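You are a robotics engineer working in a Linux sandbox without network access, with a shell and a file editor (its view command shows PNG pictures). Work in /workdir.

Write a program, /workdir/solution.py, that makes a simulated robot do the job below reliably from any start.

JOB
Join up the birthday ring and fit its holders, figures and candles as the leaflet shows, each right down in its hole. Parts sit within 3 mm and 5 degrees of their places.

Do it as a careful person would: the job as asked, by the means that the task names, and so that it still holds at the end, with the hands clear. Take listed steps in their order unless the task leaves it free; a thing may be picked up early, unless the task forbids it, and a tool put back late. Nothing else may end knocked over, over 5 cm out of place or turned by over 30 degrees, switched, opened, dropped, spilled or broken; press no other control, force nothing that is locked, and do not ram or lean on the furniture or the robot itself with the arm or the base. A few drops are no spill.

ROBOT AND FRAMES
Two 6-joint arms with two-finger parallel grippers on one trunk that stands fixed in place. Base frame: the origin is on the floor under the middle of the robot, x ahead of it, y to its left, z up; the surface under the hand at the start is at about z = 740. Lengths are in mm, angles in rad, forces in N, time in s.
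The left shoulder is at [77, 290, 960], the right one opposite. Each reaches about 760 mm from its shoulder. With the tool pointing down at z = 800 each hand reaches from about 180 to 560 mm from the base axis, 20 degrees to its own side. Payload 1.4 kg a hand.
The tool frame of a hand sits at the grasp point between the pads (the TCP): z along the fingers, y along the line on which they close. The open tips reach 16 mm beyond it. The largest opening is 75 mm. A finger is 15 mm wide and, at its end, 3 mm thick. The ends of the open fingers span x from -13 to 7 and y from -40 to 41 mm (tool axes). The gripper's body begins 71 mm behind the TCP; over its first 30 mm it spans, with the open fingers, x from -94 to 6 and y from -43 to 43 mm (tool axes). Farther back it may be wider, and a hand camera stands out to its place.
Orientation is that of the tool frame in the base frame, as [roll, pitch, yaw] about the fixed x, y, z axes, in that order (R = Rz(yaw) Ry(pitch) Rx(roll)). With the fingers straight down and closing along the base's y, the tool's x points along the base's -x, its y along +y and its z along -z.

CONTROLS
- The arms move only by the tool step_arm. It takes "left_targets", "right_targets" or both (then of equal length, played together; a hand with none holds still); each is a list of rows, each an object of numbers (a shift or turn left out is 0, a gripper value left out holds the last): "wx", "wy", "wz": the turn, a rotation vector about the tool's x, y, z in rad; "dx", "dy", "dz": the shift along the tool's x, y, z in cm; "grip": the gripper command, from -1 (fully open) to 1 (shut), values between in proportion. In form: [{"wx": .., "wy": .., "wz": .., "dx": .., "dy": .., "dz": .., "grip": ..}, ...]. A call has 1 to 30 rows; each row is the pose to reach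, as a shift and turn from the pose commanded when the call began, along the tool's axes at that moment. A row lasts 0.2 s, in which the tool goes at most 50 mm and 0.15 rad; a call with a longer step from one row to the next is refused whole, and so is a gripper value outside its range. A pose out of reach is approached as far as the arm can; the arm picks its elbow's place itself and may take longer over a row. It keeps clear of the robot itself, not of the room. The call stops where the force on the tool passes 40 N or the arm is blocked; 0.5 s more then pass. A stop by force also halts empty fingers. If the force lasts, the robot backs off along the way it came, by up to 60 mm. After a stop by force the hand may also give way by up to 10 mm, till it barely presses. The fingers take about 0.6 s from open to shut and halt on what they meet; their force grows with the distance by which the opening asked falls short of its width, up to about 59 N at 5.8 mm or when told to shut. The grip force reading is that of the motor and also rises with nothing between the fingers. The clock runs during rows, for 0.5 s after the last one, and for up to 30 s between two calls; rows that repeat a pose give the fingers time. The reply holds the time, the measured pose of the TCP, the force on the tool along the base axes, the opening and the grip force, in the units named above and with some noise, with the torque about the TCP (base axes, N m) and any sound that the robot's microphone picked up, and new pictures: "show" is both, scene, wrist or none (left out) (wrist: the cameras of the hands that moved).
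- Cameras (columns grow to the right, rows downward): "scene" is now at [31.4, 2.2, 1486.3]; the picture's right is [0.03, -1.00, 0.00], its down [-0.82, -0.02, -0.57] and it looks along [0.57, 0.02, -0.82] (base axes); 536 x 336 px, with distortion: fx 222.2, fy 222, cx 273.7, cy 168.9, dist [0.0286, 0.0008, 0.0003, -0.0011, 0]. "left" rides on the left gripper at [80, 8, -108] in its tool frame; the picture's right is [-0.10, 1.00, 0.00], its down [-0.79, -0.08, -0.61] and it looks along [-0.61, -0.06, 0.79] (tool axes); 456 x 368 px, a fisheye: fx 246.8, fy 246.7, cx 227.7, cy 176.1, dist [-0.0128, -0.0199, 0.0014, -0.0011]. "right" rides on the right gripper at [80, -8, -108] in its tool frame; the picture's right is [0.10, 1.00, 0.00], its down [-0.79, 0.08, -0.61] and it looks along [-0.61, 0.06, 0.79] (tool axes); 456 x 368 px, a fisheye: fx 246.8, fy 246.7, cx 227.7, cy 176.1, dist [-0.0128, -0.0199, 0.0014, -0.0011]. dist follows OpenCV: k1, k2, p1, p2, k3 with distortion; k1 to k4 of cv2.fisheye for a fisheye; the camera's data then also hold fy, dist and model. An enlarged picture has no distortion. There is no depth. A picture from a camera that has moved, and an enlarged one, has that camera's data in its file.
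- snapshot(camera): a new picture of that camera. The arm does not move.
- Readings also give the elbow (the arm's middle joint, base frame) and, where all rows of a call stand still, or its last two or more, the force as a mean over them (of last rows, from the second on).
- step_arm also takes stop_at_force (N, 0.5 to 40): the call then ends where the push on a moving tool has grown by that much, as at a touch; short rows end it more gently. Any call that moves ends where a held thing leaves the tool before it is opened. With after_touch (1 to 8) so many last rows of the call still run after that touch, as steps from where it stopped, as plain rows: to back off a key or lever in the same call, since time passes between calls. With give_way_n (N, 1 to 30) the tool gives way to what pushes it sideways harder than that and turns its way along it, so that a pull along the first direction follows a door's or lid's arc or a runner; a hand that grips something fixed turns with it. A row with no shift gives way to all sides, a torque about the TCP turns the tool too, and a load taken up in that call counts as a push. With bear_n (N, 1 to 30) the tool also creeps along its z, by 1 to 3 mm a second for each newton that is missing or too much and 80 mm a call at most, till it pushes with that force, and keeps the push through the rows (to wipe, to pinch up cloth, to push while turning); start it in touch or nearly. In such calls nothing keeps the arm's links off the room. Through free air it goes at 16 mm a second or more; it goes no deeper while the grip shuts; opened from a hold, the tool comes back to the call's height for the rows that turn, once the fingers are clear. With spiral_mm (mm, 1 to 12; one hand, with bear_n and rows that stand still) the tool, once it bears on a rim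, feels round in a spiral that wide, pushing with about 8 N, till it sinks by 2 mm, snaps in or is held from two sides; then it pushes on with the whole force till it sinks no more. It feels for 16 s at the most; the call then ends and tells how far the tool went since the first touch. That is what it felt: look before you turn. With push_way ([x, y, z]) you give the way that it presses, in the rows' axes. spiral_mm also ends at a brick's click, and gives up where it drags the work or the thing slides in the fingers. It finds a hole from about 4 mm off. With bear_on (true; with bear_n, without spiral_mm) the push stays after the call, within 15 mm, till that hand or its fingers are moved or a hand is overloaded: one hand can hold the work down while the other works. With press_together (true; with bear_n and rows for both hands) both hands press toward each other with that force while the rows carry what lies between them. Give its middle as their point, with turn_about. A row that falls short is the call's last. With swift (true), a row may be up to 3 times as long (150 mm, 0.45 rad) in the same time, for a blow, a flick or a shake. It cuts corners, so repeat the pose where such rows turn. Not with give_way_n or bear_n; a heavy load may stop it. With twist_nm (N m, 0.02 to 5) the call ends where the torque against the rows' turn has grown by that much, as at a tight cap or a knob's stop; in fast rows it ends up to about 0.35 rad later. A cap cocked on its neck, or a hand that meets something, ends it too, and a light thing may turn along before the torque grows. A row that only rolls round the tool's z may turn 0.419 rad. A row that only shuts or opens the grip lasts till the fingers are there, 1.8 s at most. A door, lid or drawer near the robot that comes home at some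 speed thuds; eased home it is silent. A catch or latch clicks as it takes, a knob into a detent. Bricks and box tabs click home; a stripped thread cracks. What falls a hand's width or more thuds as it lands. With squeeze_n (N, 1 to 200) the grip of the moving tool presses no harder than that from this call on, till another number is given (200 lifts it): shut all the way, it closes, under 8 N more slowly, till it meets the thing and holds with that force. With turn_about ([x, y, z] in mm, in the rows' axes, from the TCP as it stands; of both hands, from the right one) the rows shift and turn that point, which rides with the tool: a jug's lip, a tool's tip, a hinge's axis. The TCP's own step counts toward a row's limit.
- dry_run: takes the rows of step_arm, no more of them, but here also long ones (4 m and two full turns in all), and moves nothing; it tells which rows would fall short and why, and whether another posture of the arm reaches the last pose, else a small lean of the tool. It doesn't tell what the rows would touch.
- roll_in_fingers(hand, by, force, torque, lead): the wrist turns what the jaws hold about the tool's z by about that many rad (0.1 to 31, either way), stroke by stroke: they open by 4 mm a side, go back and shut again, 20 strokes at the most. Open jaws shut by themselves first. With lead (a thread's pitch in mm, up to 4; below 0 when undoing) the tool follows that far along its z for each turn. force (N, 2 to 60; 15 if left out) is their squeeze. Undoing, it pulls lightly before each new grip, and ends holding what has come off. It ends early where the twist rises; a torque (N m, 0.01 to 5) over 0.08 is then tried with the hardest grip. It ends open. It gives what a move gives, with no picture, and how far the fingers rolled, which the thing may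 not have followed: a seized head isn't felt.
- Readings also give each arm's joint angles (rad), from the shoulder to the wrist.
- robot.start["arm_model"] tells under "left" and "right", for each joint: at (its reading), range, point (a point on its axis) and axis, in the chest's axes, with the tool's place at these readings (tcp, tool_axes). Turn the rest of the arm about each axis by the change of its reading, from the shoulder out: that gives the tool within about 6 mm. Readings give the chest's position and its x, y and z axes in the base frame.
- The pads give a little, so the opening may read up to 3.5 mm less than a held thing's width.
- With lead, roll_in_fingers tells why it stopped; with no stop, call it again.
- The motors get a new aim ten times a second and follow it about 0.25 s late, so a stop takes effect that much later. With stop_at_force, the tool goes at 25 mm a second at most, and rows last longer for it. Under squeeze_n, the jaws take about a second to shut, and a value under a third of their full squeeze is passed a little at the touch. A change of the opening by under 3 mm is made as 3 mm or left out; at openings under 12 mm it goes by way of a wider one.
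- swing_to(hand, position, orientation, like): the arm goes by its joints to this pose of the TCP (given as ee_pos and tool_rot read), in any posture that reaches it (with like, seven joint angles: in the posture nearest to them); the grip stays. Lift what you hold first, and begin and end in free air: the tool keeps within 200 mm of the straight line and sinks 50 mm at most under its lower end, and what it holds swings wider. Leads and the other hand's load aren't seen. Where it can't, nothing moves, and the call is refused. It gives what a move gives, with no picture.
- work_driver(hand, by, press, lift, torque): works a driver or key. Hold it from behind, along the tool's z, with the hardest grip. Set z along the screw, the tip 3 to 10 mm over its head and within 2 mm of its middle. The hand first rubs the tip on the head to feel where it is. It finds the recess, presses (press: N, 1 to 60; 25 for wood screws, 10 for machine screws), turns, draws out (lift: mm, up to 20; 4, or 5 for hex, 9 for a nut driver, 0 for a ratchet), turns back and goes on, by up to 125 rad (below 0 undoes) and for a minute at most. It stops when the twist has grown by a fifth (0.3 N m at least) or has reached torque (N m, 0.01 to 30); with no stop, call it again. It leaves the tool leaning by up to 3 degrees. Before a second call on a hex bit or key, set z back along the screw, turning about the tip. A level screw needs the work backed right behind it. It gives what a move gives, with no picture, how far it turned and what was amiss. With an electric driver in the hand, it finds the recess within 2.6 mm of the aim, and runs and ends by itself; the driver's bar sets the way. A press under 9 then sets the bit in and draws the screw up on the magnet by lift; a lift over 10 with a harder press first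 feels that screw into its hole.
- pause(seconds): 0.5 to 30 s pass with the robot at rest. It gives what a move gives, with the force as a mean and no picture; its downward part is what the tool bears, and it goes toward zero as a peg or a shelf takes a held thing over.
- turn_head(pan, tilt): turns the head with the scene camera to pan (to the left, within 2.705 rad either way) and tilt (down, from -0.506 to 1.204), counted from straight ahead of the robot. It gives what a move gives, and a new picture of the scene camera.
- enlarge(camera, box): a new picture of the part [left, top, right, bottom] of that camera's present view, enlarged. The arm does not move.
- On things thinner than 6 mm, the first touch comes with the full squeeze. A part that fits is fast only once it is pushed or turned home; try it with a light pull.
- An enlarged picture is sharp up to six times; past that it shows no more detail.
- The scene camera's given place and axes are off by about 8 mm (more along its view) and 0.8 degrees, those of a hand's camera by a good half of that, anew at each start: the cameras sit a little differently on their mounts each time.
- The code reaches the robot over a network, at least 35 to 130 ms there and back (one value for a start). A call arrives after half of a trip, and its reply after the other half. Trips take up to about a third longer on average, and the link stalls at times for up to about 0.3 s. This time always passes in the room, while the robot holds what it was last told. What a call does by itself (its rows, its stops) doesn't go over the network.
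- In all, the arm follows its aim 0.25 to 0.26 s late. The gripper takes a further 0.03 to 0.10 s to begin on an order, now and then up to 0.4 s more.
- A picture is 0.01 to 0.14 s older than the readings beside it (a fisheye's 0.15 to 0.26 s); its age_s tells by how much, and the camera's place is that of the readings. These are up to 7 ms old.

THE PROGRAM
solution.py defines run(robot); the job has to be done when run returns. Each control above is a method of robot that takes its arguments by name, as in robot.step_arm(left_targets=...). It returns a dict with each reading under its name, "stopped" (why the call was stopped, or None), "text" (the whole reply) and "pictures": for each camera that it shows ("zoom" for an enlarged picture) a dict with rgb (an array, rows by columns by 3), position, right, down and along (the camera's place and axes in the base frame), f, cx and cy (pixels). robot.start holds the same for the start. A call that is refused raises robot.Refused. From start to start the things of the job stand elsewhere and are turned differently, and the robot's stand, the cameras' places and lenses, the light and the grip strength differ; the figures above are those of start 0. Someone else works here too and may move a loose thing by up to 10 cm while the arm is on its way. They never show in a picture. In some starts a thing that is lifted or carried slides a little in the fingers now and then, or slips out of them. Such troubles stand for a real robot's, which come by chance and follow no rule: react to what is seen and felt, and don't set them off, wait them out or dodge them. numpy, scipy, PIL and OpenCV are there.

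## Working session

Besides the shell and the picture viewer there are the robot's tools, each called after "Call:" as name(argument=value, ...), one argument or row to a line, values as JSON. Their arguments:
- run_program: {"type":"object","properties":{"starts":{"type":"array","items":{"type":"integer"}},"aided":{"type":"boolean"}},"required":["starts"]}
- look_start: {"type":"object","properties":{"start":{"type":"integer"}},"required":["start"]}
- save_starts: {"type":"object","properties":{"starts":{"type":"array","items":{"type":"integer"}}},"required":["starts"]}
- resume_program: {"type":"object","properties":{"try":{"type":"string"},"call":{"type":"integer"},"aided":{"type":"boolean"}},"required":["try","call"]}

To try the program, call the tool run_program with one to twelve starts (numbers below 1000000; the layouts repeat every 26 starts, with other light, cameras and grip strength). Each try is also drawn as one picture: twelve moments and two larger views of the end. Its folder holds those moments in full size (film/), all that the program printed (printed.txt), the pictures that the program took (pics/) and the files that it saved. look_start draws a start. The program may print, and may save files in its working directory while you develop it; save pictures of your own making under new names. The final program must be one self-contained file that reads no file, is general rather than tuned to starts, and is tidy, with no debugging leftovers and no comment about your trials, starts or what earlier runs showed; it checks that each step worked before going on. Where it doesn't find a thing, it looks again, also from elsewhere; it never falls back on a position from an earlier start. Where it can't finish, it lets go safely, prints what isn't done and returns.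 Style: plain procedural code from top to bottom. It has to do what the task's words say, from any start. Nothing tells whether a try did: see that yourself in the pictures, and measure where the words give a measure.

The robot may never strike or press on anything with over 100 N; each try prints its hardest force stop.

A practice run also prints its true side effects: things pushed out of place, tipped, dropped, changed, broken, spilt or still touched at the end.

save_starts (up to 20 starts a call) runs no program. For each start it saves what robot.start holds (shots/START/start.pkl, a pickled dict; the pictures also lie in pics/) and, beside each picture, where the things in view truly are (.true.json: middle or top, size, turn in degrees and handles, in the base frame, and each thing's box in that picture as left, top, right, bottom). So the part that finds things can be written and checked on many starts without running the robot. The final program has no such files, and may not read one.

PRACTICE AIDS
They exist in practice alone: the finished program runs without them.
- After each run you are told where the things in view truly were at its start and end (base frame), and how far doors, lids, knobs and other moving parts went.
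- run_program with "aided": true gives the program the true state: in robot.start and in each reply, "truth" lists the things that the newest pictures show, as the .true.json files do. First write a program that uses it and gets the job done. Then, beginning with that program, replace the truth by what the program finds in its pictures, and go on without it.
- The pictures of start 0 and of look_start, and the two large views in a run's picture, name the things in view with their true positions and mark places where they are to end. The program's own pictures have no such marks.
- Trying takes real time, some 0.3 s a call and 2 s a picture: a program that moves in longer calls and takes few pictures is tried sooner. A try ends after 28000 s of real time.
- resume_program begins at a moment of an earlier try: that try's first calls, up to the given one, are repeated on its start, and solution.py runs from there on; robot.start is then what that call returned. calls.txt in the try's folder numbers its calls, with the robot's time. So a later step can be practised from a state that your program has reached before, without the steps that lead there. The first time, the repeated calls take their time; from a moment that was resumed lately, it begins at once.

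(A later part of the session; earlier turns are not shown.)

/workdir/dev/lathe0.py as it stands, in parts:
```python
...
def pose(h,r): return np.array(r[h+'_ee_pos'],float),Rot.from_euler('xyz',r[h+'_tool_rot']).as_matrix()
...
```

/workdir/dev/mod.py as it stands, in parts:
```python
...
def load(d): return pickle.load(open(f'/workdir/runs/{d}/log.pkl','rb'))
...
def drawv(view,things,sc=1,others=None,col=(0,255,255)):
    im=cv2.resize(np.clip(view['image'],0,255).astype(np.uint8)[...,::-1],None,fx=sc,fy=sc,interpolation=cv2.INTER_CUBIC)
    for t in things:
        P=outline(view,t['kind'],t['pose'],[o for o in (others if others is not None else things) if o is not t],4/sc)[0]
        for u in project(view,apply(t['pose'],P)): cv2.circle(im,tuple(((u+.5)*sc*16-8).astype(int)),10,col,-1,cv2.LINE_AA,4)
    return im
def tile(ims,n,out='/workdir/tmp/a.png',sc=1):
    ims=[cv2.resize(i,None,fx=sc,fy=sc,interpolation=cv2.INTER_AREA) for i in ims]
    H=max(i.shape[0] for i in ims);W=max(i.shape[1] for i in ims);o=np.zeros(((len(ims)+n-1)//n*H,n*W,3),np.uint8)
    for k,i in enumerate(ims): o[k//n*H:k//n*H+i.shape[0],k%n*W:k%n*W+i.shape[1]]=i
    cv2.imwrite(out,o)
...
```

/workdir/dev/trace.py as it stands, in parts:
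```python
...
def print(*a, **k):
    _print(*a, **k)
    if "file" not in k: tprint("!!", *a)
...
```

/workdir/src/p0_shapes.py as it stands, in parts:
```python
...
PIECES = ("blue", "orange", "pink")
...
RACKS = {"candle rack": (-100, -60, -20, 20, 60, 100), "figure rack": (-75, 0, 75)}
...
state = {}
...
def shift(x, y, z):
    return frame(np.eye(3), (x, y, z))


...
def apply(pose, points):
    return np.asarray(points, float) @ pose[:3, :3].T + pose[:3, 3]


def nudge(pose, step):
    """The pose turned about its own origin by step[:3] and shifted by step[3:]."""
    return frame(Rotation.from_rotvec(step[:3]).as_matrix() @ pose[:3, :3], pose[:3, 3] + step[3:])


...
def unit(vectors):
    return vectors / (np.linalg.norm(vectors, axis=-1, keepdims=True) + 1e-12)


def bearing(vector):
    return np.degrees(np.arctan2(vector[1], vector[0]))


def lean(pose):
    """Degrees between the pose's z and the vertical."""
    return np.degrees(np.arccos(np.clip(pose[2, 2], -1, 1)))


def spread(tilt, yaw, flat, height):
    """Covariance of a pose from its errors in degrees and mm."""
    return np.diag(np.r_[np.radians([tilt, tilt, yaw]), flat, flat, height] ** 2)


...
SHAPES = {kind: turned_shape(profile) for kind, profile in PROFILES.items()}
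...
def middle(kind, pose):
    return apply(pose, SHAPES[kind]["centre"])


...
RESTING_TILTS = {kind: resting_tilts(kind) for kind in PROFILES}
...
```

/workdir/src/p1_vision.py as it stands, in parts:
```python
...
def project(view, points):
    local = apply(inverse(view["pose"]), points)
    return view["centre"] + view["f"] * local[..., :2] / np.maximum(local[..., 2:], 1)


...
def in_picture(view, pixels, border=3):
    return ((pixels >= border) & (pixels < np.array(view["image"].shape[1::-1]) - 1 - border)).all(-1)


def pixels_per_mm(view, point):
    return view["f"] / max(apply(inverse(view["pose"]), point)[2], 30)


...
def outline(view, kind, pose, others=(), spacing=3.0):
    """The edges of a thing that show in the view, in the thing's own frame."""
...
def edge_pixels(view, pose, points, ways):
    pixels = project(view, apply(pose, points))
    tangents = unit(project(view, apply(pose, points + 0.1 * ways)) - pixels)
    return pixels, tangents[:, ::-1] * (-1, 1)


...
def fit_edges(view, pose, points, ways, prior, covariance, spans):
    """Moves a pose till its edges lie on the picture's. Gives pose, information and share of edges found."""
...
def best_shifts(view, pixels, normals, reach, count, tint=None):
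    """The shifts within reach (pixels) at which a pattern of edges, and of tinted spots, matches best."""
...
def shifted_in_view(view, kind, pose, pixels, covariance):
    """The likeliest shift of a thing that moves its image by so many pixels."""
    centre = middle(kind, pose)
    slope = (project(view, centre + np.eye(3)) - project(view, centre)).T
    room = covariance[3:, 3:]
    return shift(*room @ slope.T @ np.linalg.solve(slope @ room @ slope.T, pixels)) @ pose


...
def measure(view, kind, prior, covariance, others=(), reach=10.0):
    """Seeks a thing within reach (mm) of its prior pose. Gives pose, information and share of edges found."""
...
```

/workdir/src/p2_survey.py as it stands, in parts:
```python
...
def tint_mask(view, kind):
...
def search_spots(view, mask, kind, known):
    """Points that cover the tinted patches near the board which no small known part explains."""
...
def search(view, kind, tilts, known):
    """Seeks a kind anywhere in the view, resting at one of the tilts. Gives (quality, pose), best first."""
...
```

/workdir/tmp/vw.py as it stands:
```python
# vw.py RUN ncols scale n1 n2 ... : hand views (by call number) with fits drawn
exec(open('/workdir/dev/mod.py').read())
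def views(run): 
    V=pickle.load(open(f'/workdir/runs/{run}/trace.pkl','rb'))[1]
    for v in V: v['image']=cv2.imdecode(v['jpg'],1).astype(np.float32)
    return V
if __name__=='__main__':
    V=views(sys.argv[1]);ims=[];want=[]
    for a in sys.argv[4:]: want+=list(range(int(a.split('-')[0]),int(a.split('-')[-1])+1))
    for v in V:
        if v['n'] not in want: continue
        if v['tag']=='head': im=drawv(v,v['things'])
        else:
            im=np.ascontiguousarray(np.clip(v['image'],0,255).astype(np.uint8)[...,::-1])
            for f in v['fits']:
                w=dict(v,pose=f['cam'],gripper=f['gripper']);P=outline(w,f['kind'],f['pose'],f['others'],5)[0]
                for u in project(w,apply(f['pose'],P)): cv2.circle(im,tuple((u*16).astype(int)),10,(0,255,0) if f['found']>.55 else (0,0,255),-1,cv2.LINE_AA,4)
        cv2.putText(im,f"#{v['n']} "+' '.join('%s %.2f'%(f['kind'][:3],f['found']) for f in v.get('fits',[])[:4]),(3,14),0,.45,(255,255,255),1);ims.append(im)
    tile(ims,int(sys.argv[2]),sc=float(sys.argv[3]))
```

```bash
cd /workdir && python3 tmp/vw.py 015_start5 3 1 32 51 70 248 250 252 && python3 - <<'E'
import pickle
L=pickle.load(open('runs/015_start5/trace.pkl','rb'))[0]
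for n,name,k,r in L[-5:]:
    print(n,name,k,{q:r.get(q) for q in ('t','left_width','left_grasp_force','left_ee_pos')})
for n,name,k,r in L:
    if 'squeeze_n' in k: print(n,k,{q:r.get(q) for q in ('t','left_width','left_grasp_force')})
E
grep -n "PICK #207" -B14 -A75 runs/015_start3/trace.txt | cut -c1-170 | grep -v " ease "
```

```text
250 enlarge {'camera': 'left', 'box': [187, 104, 263, 180]} {'t': None, 'left_width': None, 'left_grasp_force': None, 'left_ee_pos': None}
251 step_arm {} {'t': 444.6, 'left_width': 42.7, 'left_grasp_force': 0.0, 'left_ee_pos': [272.0, -124.9, 786.8]}
252 enlarge {'camera': 'left', 'box': [187, 109, 264, 185]} {'t': None, 'left_width': None, 'left_grasp_force': None, 'left_ee_pos': None}
253 step_arm {'squeeze_n': 18} {'t': 447.1, 'left_width': 23.1, 'left_grasp_force': 14.7, 'left_ee_pos': [271.6, -125.8, 787.5]}
254 step_arm {} {'t': 448.2, 'left_width': 42.0, 'left_grasp_force': 0.0, 'left_ee_pos': [271.6, -123.5, 784.5]}
79 {'squeeze_n': 40} {'t': 135.5, 'left_width': 47.3, 'left_grasp_force': 36.5}
115 {'squeeze_n': 40} {'t': 192.2, 'left_width': 48.4, 'left_grasp_force': 36.5}
154 {'squeeze_n': 18} {'t': 249.1, 'left_width': 17.6, 'left_grasp_force': 14.6}
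178 {'squeeze_n': 18} {'t': 297.3, 'left_width': 16.5, 'left_grasp_force': 15.5}
200 {'squeeze_n': 18} {'t': 342.5, 'left_width': 17.6, 'left_grasp_force': 14.9}
229 {'squeeze_n': 18} {'t': 400.5, 'left_width': 17.6, 'left_grasp_force': 14.7}
253 {'squeeze_n': 18} {'t': 447.1, 'left_width': 23.1, 'left_grasp_force': 14.7}
255- 356.6    #199 see holder f=657 found 0.80 d [-0.1  0.1  0.  -0.1 -0.   0.1] sd [0.3 0.2 4.  0.1 0.1 0.2]
256- 356.6   offset beside 0.57 above 14.19 [ 0.3  0.4 14.2] tilt 0.5 
258- 360.1    #201 see orange f=634 found 0.93 d [ 0.1  0.1 -0.3  0.1 -0.6 -1.2] sd [0.1 0.1 0.1 0.1 0.1 0.2]
259- 360.1    #201 see holder f=634 found 0.85 d [-0.   0.2 -0.  -0.1 -0.  -0. ] sd [0.3 0.3 4.  0.1 0.1 0.2]
260- 360.1   offset beside 0.95 above 7.10 [-0.9 -0.5  7.1] tilt 0.1 
262- 363.7    #203 see orange f=625 found 0.90 d [-0.   0.   0.2  0.2  0.   0.1] sd [0.1 0.1 0.1 0.1 0.1 0.2]
263- 363.7    #203 see holder f=625 found 0.86 d [ 0.4  1.  -0.3 -0.3  0.1 -0. ] sd [0.3 0.2 3.9 0.2 0.1 0.2]
264- 363.7   offset beside 0.85 above 0.64 [-0.8 -0.   0.6] tilt 1.0 
266- 369.1    #207 see orange f=681 found 0.89 d [ 0.9 -0.3  0.8  0.5  1.4 -0.7] sd [0.2 0.1 0.1 0.1 0.2 0.2]
267- 369.1    #207 see holder f=681 found 0.89 d [-0.2 -0.2  0.  -0.2 -0.6 -0.2] sd [0.2 0.2 2.8 0.2 0.1 0.2]
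268- 369.1   placed; done: True off [0.69 0.7 ] lean 0.6
269: 369.1 PICK #207 orange left [415. 204. 748.] tilt 5 cost 4.3 
270- 376.2   travel to [392. 291. 798.] err [ 0.5 -0.5  0.3]
271- 376.2    #211 see orange f=319 found 0.90 d [-0.2  0.7 -0.7 -0.8 -0.8 -1. ] sd [0.2 0.1 0.1 0.1 0.1 0.2]
273- 379.6    #213 see orange f=276 found 0.89 d [-0.1 -0.1 -0.   0.1 -0.2  0.6] sd [0.2 0.1 0.1 0.1 0.1 0.2]
275- 382.6    #215 see orange f=276 found 0.88 d [0.  0.1 0.3 0.1 0.5 0.1] sd [0.2 0.1 0.1 0.1 0.1 0.2]
277- 388.0   picked, width 47.6
278- 388.0 PLACE #217 orange [415. 203. 746.] tilt 5
279- 393.0   travel to [394. 291. 801.] err [-0.5 -0.1 -0.4]
280- 393.0    #221 see blue f=392 found 0.88 d [ 0.8 -0.   0.7  0.1  1.4  1.4] sd [0.2 0.1 0.2 0.4 0.3 0.4]
281- 393.0    #221 see orange f=285 found 0.74 d [-0.  -0.3  0.9  1.9  1.6 -0. ] sd [0.2 0.1 0.1 0.1 0.1 0.2]
282- 393.0   offset beside 1.73 above 33.98 [ 0.8  1.  33.3  1.6 -0.2 34. ] tilt 0.6 chord 1.99
284- 396.5    #224 see blue f=375 found 0.90 d [ 0.1  0.   0.1 -0.2 -0.2  0.2] sd [0.1 0.1 0.2 0.4 0.3 0.3]
285- 396.5    #224 see orange f=287 found 0.76 d [ 0.1 -0.   0.1  0.1  0.  -0.2] sd [0.2 0.1 0.1 0.1 0.1 0.2]
286- 396.5   offset beside 0.96 above 22.78 [ 0.4  0.6 22.8  0.2  0.9 22.6] tilt 0.1 chord 1.72
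288- 399.7    #227 see blue f=376 found 0.93 d [-0.  -0.1 -0.1  0.4  0.1  0. ] sd [0.2 0.1 0.3 0.4 0.3 0.3]
289- 399.7    #227 see orange f=287 found 0.75 d [ 0.  -0.   0.   0.   0.  -0.1] sd [0.2 0.1 0.1 0.1 0.1 0.2]
290- 399.7   offset beside 1.07 above 23.03 [-0.4  1.  23.  -0.1  0.6 23. ] tilt 0.1 chord 1.94
292- 402.9    #230 see blue f=375 found 0.93 d [ 0.1  0.1  0.  -0.4 -0.   0. ] sd [0.1 0.1 0.2 0.4 0.3 0.3]
293- 402.9    #230 see orange f=287 found 0.75 d [ 0.  -0.   0.   0.   0.  -0.1] sd [0.2 0.1 0.1 0.1 0.1 0.2]
294- 402.9   offset beside 0.43 above 22.75 [ 0.3  0.2 22.7  0.2  0.3 22.6] tilt 0.1 chord 1.52
296- 406.8    #233 see blue f=372 found 0.92 d [-0.   0.   0.   0.  -0.3 -0.4] sd [0.1 0.1 0.2 0.4 0.3 0.3]
297- 406.8    #233 see orange f=287 found 0.76 d [ 0.1 -0.3  0.1  0.4  0.1 -0.2] sd [0.2 0.1 0.1 0.1 0.1 0.2]
298- 406.8   offset beside 1.32 above 20.15 [ 1.3 -0.1 20.2  0.8  0.6 19. ] tilt 0.6 chord 0.51
300- 410.2    #236 see blue f=377 found 0.92 d [-0.  -0.  -0.   0.3  0.1  0.4] sd [0.1 0.1 0.2 0.4 0.3 0.3]
301- 410.2    #236 see orange f=286 found 0.74 d [ 0.  -0.1  0.   0.1  0.   0. ] sd [0.2 0.1 0.1 0.1 0.1 0.2]
302- 410.2   offset beside 0.74 above 22.59 [-0.3  0.3 22.5 -0.5  0.5 22.6] tilt 0.1 chord 2.27
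304- 413.4    #239 see blue f=376 found 0.90 d [ 0.  -0.   0.  -0.1  0.1  0. ] sd [0.1 0.1 0.2 0.3 0.3 0.3]
305- 413.4    #239 see orange f=286 found 0.75 d [ 0. -0.  0.  0. -0.  0.] sd [0.2 0.1 0.1 0.1 0.1 0.2]
306- 413.4   offset beside 0.69 above 22.98 [ 0.5 -0.4 22.8  0.4 -0.3 23. ] tilt 0.1 chord 1.10
308- 417.2    #242 see blue f=368 found 0.91 d [-0.1  0.1 -0.1  0.  -0.3 -0.4] sd [0.1 0.1 0.3 0.4 0.3 0.3]
309- 417.2    #242 see orange f=286 found 0.73 d [ 0.1 -0.5  0.1  0.2  0.  -0. ] sd [0.2 0.2 0.1 0.1 0.1 0.2]
310- 417.2   offset beside 0.48 above 20.35 [ 0.3  0.2 20.4  0.4  0.2 18.6] tilt 0.7 chord 0.67
312- 420.6    #245 see blue f=375 found 0.93 d [ 0.  -0.1  0.1  0.3 -0.1  0.3] sd [0.1 0.1 0.2 0.3 0.3 0.3]
313- 420.6    #245 see orange f=287 found 0.74 d [ 0.  -0.   0.   0.  -0.  -0.1] sd [0.2 0.1 0.1 0.1 0.1 0.2]
314- 420.6   offset beside 1.12 above 21.60 [-0.7 -0.  21.6 -1.1  0.5 21.6] tilt 0.2 chord 2.61
316- 423.7    #248 see blue f=377 found 0.93 d [-0.2  0.1 -0.4 -0.3  0.2 -0.2] sd [0.2 0.1 0.3 0.4 0.3 0.3]
317- 423.7    #248 see orange f=287 found 0.75 d [ 0.  0. -0.  0.  0. -0.] sd [0.2 0.1 0.1 0.1 0.1 0.2]
318- 423.7   offset beside 0.84 above 23.34 [-0.7  0.6 23.3  0.1 -0.6 22.9] tilt 0.2 chord 1.31
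320- 427.1    #251 see blue f=379 found 0.94 d [ 0.1 -0.1  0.2  0.3 -0.3  0.1] sd [0.2 0.1 0.2 0.4 0.3 0.3]
321- 427.1    #251 see orange f=287 found 0.75 d [-0. -0.  0.  0. -0. -0.] sd [0.2 0.1 0.1 0.1 0.1 0.2]
322- 427.1   offset beside 1.05 above 22.72 [ 0.  -0.2 22.7 -0.7  0.8 22.5] tilt 0.1 chord 2.55
324- 430.3    #254 see blue f=377 found 0.91 d [ 0.   0.1  0.1 -0.5  0.2  0.2] sd [0.1 0.1 0.2 0.4 0.3 0.3]
325- 430.3    #254 see orange f=287 found 0.75 d [ 0. -0. -0.  0. -0.  0.] sd [0.2 0.1 0.1 0.1 0.1 0.2]
326- 430.3   offset beside 0.52 above 23.51 [ 0.2  0.5 23.5  0.2  0.4 22.9] tilt 0.2 chord 1.59
328- 434.1    #257 see blue f=367 found 0.91 d [ 0.1  0.   0.   0.2 -0.2 -0.6] sd [0.1 0.1 0.2 0.3 0.3 0.3]
329- 434.1    #257 see orange f=286 found 0.74 d [-0.  -0.3  0.1  0.1  0.   0.1] sd [0.2 0.2 0.1 0.1 0.1 0.2]
330- 434.1   offset beside 0.85 above 20.25 [ 0.6  0.4 20.3  0.8  0.1 18.9] tilt 0.6 chord 0.35
332- 437.5    #260 see blue f=375 found 0.93 d [-0.  -0.1  0.   0.2  0.2  0.6] sd [0.1 0.1 0.2 0.3 0.3 0.3]
333- 437.5    #260 see orange f=286 found 0.73 d [ 0. -0.  0.  0. -0. -0.] sd [0.2 0.2 0.1 0.1 0.1 0.2]
334- 437.5   offset beside 0.26 above 21.92 [-0.3 -0.2 21.9 -0.2 -0.2 21.8] tilt 0.0 chord 1.59
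336- 441.1    #263 see blue f=358 found 0.91 d [ 0.   0.1 -0.2  0.1  0.7  0.6] sd [0.1 0.1 0.2 0.4 0.3 0.3]
337- 441.1    #263 see orange f=286 found 0.77 d [ 0.  -0.1 -0.   0.1  0.   0. ] sd [0.2 0.1 0.1 0.1 0.1 0.2]
338- 441.1   offset beside 0.98 above 13.97 [-1.   0.2 14.  -0.4 -0.5 13.3] tilt 0.2 chord 0.72
340- 445.3    #266 see blue f=351 found 0.90 d [ 0.2 -0.1  0.5 -1.  -0.3  0.5] sd [0.1 0.1 0.2 0.3 0.2 0.2]
341- 445.3    #266 see orange f=286 found 0.90 d [ 0.  0.  0. -0.  0. -0.] sd [0.2 0.1 0.1 0.1 0.1 0.2]
342- 445.3   offset beside 1.60 above 0.12 [ 1.6  0.  -0.8  0.6  1.5  0.1] tilt 0.3 chord 0.09
344- 450.9    #271 see blue f=386 found 0.85 d [-0.1  0.  -0.2 -0.1  0.4 -0.9] sd [0.1 0.1 0.1 0.2 0.1 0.3]
```

View /workdir/tmp/a.png

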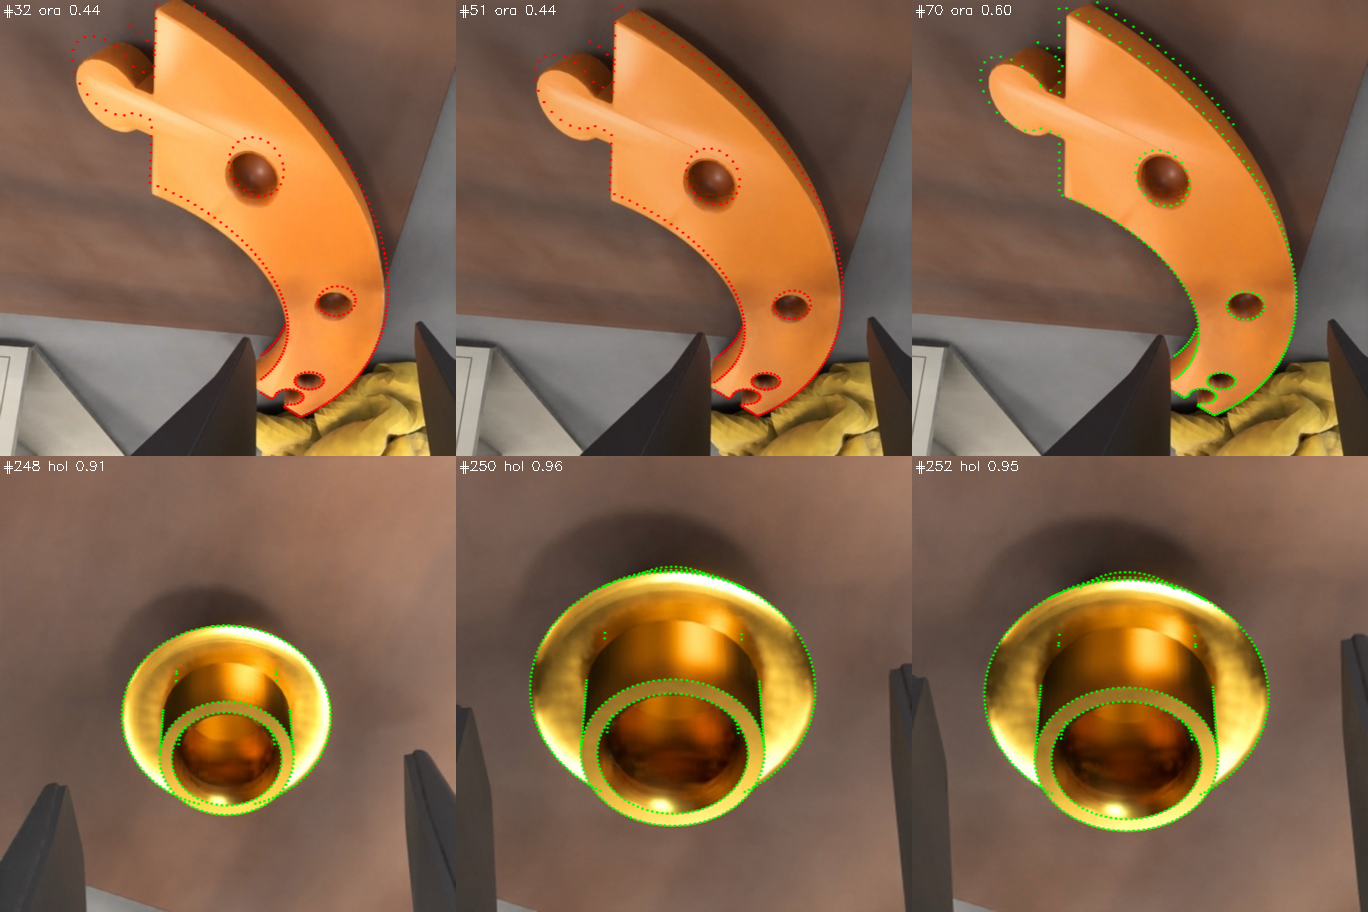

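```bash
cd /workdir && cat > tmp/t.py <<'E'
exec(open('/workdir/tmp/vw.py').read().split("if __name__")[0])
V=[v for v in views('015_start3') if v['tag']=='head']
v=V[0]; state.update(v['world']); state['held']=None
v['pose']=v['pose']
p=project(v,(338,-206,750)).astype(int);print(p,v['image'].shape)
im=drawv(v,v['things']);m=tint_mask(v,'holder')
c=lambda a:cv2.resize(a[max(p[1]-110,0):p[1]+90,max(p[0]-200,0):p[0]+100],None,fx=2,fy=2,interpolation=cv2.INTER_CUBIC)
known=[t for t in v['things'] if t['kind'] not in RACKS]
r=search(v,'holder',RESTING_TILTS['holder'][1:],known)
print(RESTING_TILTS)
for s,P in r[:6]: print('%.2f'%s,middle('holder',P),lean(P))
im2=drawv(v,[dict(kind='holder',pose=r[0][1])])
tile([c(im),c(np.repeat((m*255).astype(np.uint8)[...,None],3,2)),c(im2)],3,sc=.8)
E
python3 tmp/t.py
```

```text
[1373  614] (1007, 1802, 3)
{'holder': [np.float64(0.0), np.float64(61.35238354319113), np.float64(120.11373315098244), np.float64(180.0)], 'toadstool': [np.float64(0.0), np.float64(72.99870503134836), np.float64(125.24757505834623), np.float64(155.9657118405574), np.float64(170.86982351772133)], 'fir': [np.float64(0.0), np.float64(99.85132734280808)], 'pear': [np.float64(0.0), np.float64(77.33493623495764), np.float64(103.36693069631684), np.float64(180.0)], 'candle': [np.float64(0.0), np.float64(90.0)]}
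0.83 [321.79  13.05 760.56] 171.980406290588
0.73 [ 375.77 -132.46  760.5 ] 179.04349600848298
0.66 [ 372.53 -131.16  762.08] 120.86996060377206
0.64 [322.48  13.74 761.86] 51.76287003399614
0.53 [516.72 470.47 776.99] 125.44153645478013
0.52 [516.64 470.5  777.05] 124.98906120462318
```

View /workdir/tmp/a.png

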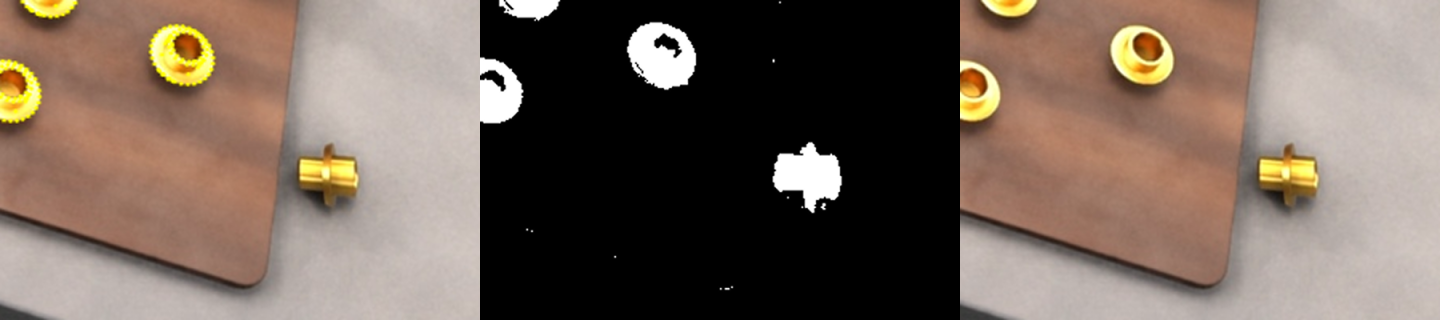

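```bash
cd /workdir && cat > tmp/t.py <<'E'
exec(open('/workdir/tmp/vw.py').read().split("if __name__")[0])
V=[v for v in views('015_start3') if v['tag']=='head']
v=V[0]; state.update(v['world']); state['held']=None
known=[t for t in v['things'] if t['kind'] not in RACKS]
m=tint_mask(v,'holder')
spots,reach=search_spots(v,m,'holder',known);print(len(spots),reach,[s for s in spots if np.hypot(*(s-(1373,614)))<50])
_r=refine
def refine(view,kind,pose,*a):
    r=_r(view,kind,pose,*a)
    if np.linalg.norm(pose[:2,3]-(338,-206))<40: print('in',middle(kind,pose),'%.0f %.0f'%(lean(pose),bearing(pose[:3,2])),'out',middle(kind,r[0]),'%.0f %.0f'%(lean(r[0]),bearing(r[0][:3,2])),'%.2f'%r[2]); R.append(r[0])
    return r
_s=settled
def settled(view,kind,pose,others):
    r=_s(view,kind,pose,others)
    if np.linalg.norm(pose[:2,3]-(338,-206))<40: print('settle',middle(kind,pose),r is None)
    return r
R=[]
t0=time.time();r=search(v,'holder',RESTING_TILTS['holder'][1:],known);print(time.time()-t0)
p=(1373,614)
c=lambda a:a[(p[1]-40)*5:(p[1]+40)*5,(p[0]-40)*5:(p[0]+40)*5]
ims=[c(drawv(v,[dict(kind='holder',pose=P)],5)) for P in R]
tile(ims,3)
E
python3 tmp/t.py
```

```text
29 20.8 [array([1368,  608]), array([1392,  608])]
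settle [ 332.93 -206.51  760.5 ] False
in [ 336.27 -208.99  752.5 ] 180 0 out [ 337.21 -208.94  752.68] 171 31 0.37
settle [ 333.73 -206.49  760.5 ] False
in [ 337.07 -208.97  752.5 ] 180 0 out [ 337.33 -209.46  752.77] 169 60 0.47
settle [ 330.51 -207.34  762.23] False
in [ 333.83 -209.84  754.23] 120 -89 out [ 334.16 -210.66  753.28] 124 -91 0.46
settle [ 330.24 -206.51  762.23] False
in [ 333.56 -209.    754.23] 120 -89 out [ 333.11 -209.08  754.85] 117 -94 0.48
settle [ 331.92 -205.06  762.23] False
in [ 335.25 -207.53  754.23] 120 -62 out [ 336.01 -206.69  753.93] 122 -56 0.42
settle [ 332.72 -205.04  762.23] False
in [ 336.06 -207.51  754.23] 120 -62 out [ 337.2  -207.38  752.96] 128 -64 0.49
6.3529441356658936
```

View /workdir/tmp/a.png

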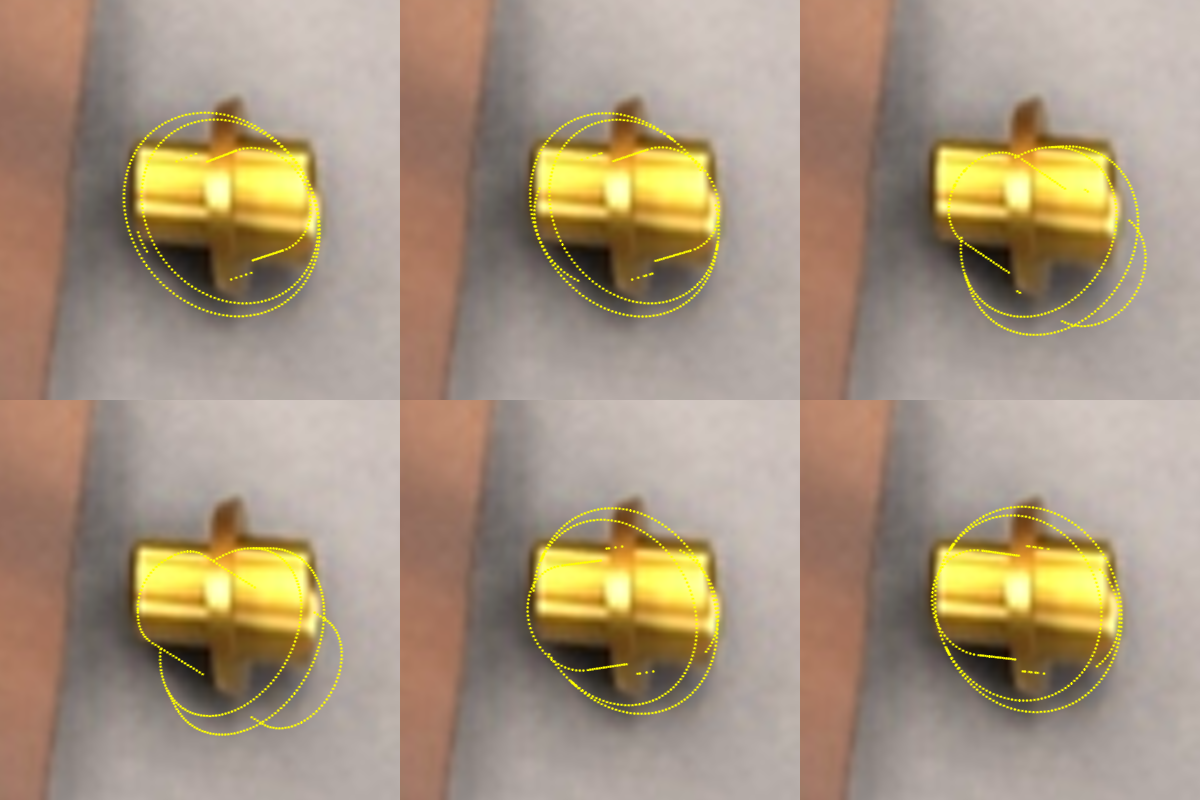

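```bash
cd /workdir
cat > tmp/bm.py <<'E'
# bm.py : robustness of measure() on recorded views with perturbed priors
exec(open('/workdir/tmp/vw.py').read().split("if __name__")[0])
import collections
if len(sys.argv)>2: exec(open(sys.argv[2]).read())
rng=np.random.default_rng(0);S=collections.defaultdict(list);t0=time.time()
for run in sys.argv[1].split(','):
    V=[v for v in views(run) if v['tag']!='head']
    for v in V[::2]:
        for f in v['fits'][:2]:
            if f['found']<.75: continue
            w=dict(v,pose=f['cam'],gripper=f['gripper']);k=f['kind']
            c=middle(k,f['pose']);d=np.linalg.norm(c-f['cam'][:3,3])
            D=shift(*c)@nudge(np.eye(4),rng.normal(size=6)*np.r_[np.radians([1,1,1.2]),3,3,3])@shift(*-c)
            cov=4*(spread(.7,.7,2.5,2.5))
            P,_,fo=measure(w,k,D@f['pose'],cov,f['others'],14)
            sk=SHAPES[k]['skin'];sk=sk[in_picture(w,project(w,apply(f['pose'],sk)))] if k in PIECES else np.array([[0,0,0],[0,0,SHAPES[k]['height']]])
            e=np.linalg.norm(apply(P,sk)-apply(f['pose'],sk),axis=1).mean()
            S['piece' if k in PIECES else k].append((e,fo-f['found']))
for k,a in S.items():
    a=np.array(a);print(k,len(a),'err med %.2f p90 %.2f'%(np.median(a[:,0]),np.percentile(a[:,0],90)),'>2mm',(a[:,0]>2).sum(),'found drop>.1',(a[:,1]<-.1).sum())
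print('time',time.time()-t0)
E
python3 tmp/bm.py 015_start5,015_start3,014_start1
```

```text
toadstool 6 err med 0.93 p90 1.19 >2mm 0 found drop>.1 0
piece 122 err med 0.32 p90 1.62 >2mm 11 found drop>.1 11
holder 45 err med 0.05 p90 0.11 >2mm 3 found drop>.1 2
time 22.816744327545166
```

```bash
cd /workdir && cat > tmp/m1.py <<'E'
def refine(view, kind, pose, prior, covariance, others=(), span=6):
    """Fits a thing that is already near its image. Gives pose, information and share of edges found."""
    for spans in (np.geomspace(span, 4, 2 + int(span / 5)), (3, 2, 2)):
        points, ways = outline(view, kind, pose, others)
        pose, information, found = fit_edges(view, pose, points, ways, prior, covariance, spans)
    return pose, information, found


def measure(view, kind, prior, covariance, others=(), reach=10.0):
    """Seeks a thing within reach (mm) of its prior pose. Gives pose, information and share of edges found."""
    points, ways = outline(view, kind, prior, others)
    inside = in_picture(view, project(view, apply(prior, points)))
    if inside.sum() < 12:
        return prior, np.zeros((6, 6)), 0.0
    points, ways = points[inside], ways[inside]
    centre = apply(prior, points.mean(0))
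    scale, ray = pixels_per_mm(view, centre), unit(centre - view["pose"][:3, 3])
    depth = 0.7 * np.sqrt(ray @ covariance[3:, 3:] @ ray)
    starts = []
    for guess in (shift(*way * depth * ray) @ prior for way in ((0, -1, 1) if depth > 2 else (0,))):
        starts += [(score, shifted_in_view(view, kind, guess, offset, covariance))
                   for score, offset in best_shifts(view, *edge_pixels(view, guess, points, ways), reach * scale, 3)]
    fits = []
    for _, start in sorted(starts, key=lambda start: -start[0])[:4]:
        for span in (np.clip(2 * scale, 4, 12), np.clip(6 * scale, 8, 20)):
            fits.append(refine(view, kind, start, prior, covariance, others, span))
            if fits[-1][2] > 0.85:
                return fits[-1]
    return max(fits, key=lambda fit: fit[2])
E
python3 tmp/bm.py 015_start5,015_start3,014_start1 tmp/m1.py
```

```text
toadstool 6 err med 0.72 p90 1.33 >2mm 0 found drop>.1 0
piece 122 err med 0.17 p90 1.12 >2mm 3 found drop>.1 1
holder 45 err med 0.04 p90 0.07 >2mm 0 found drop>.1 0
time 47.30185317993164
```

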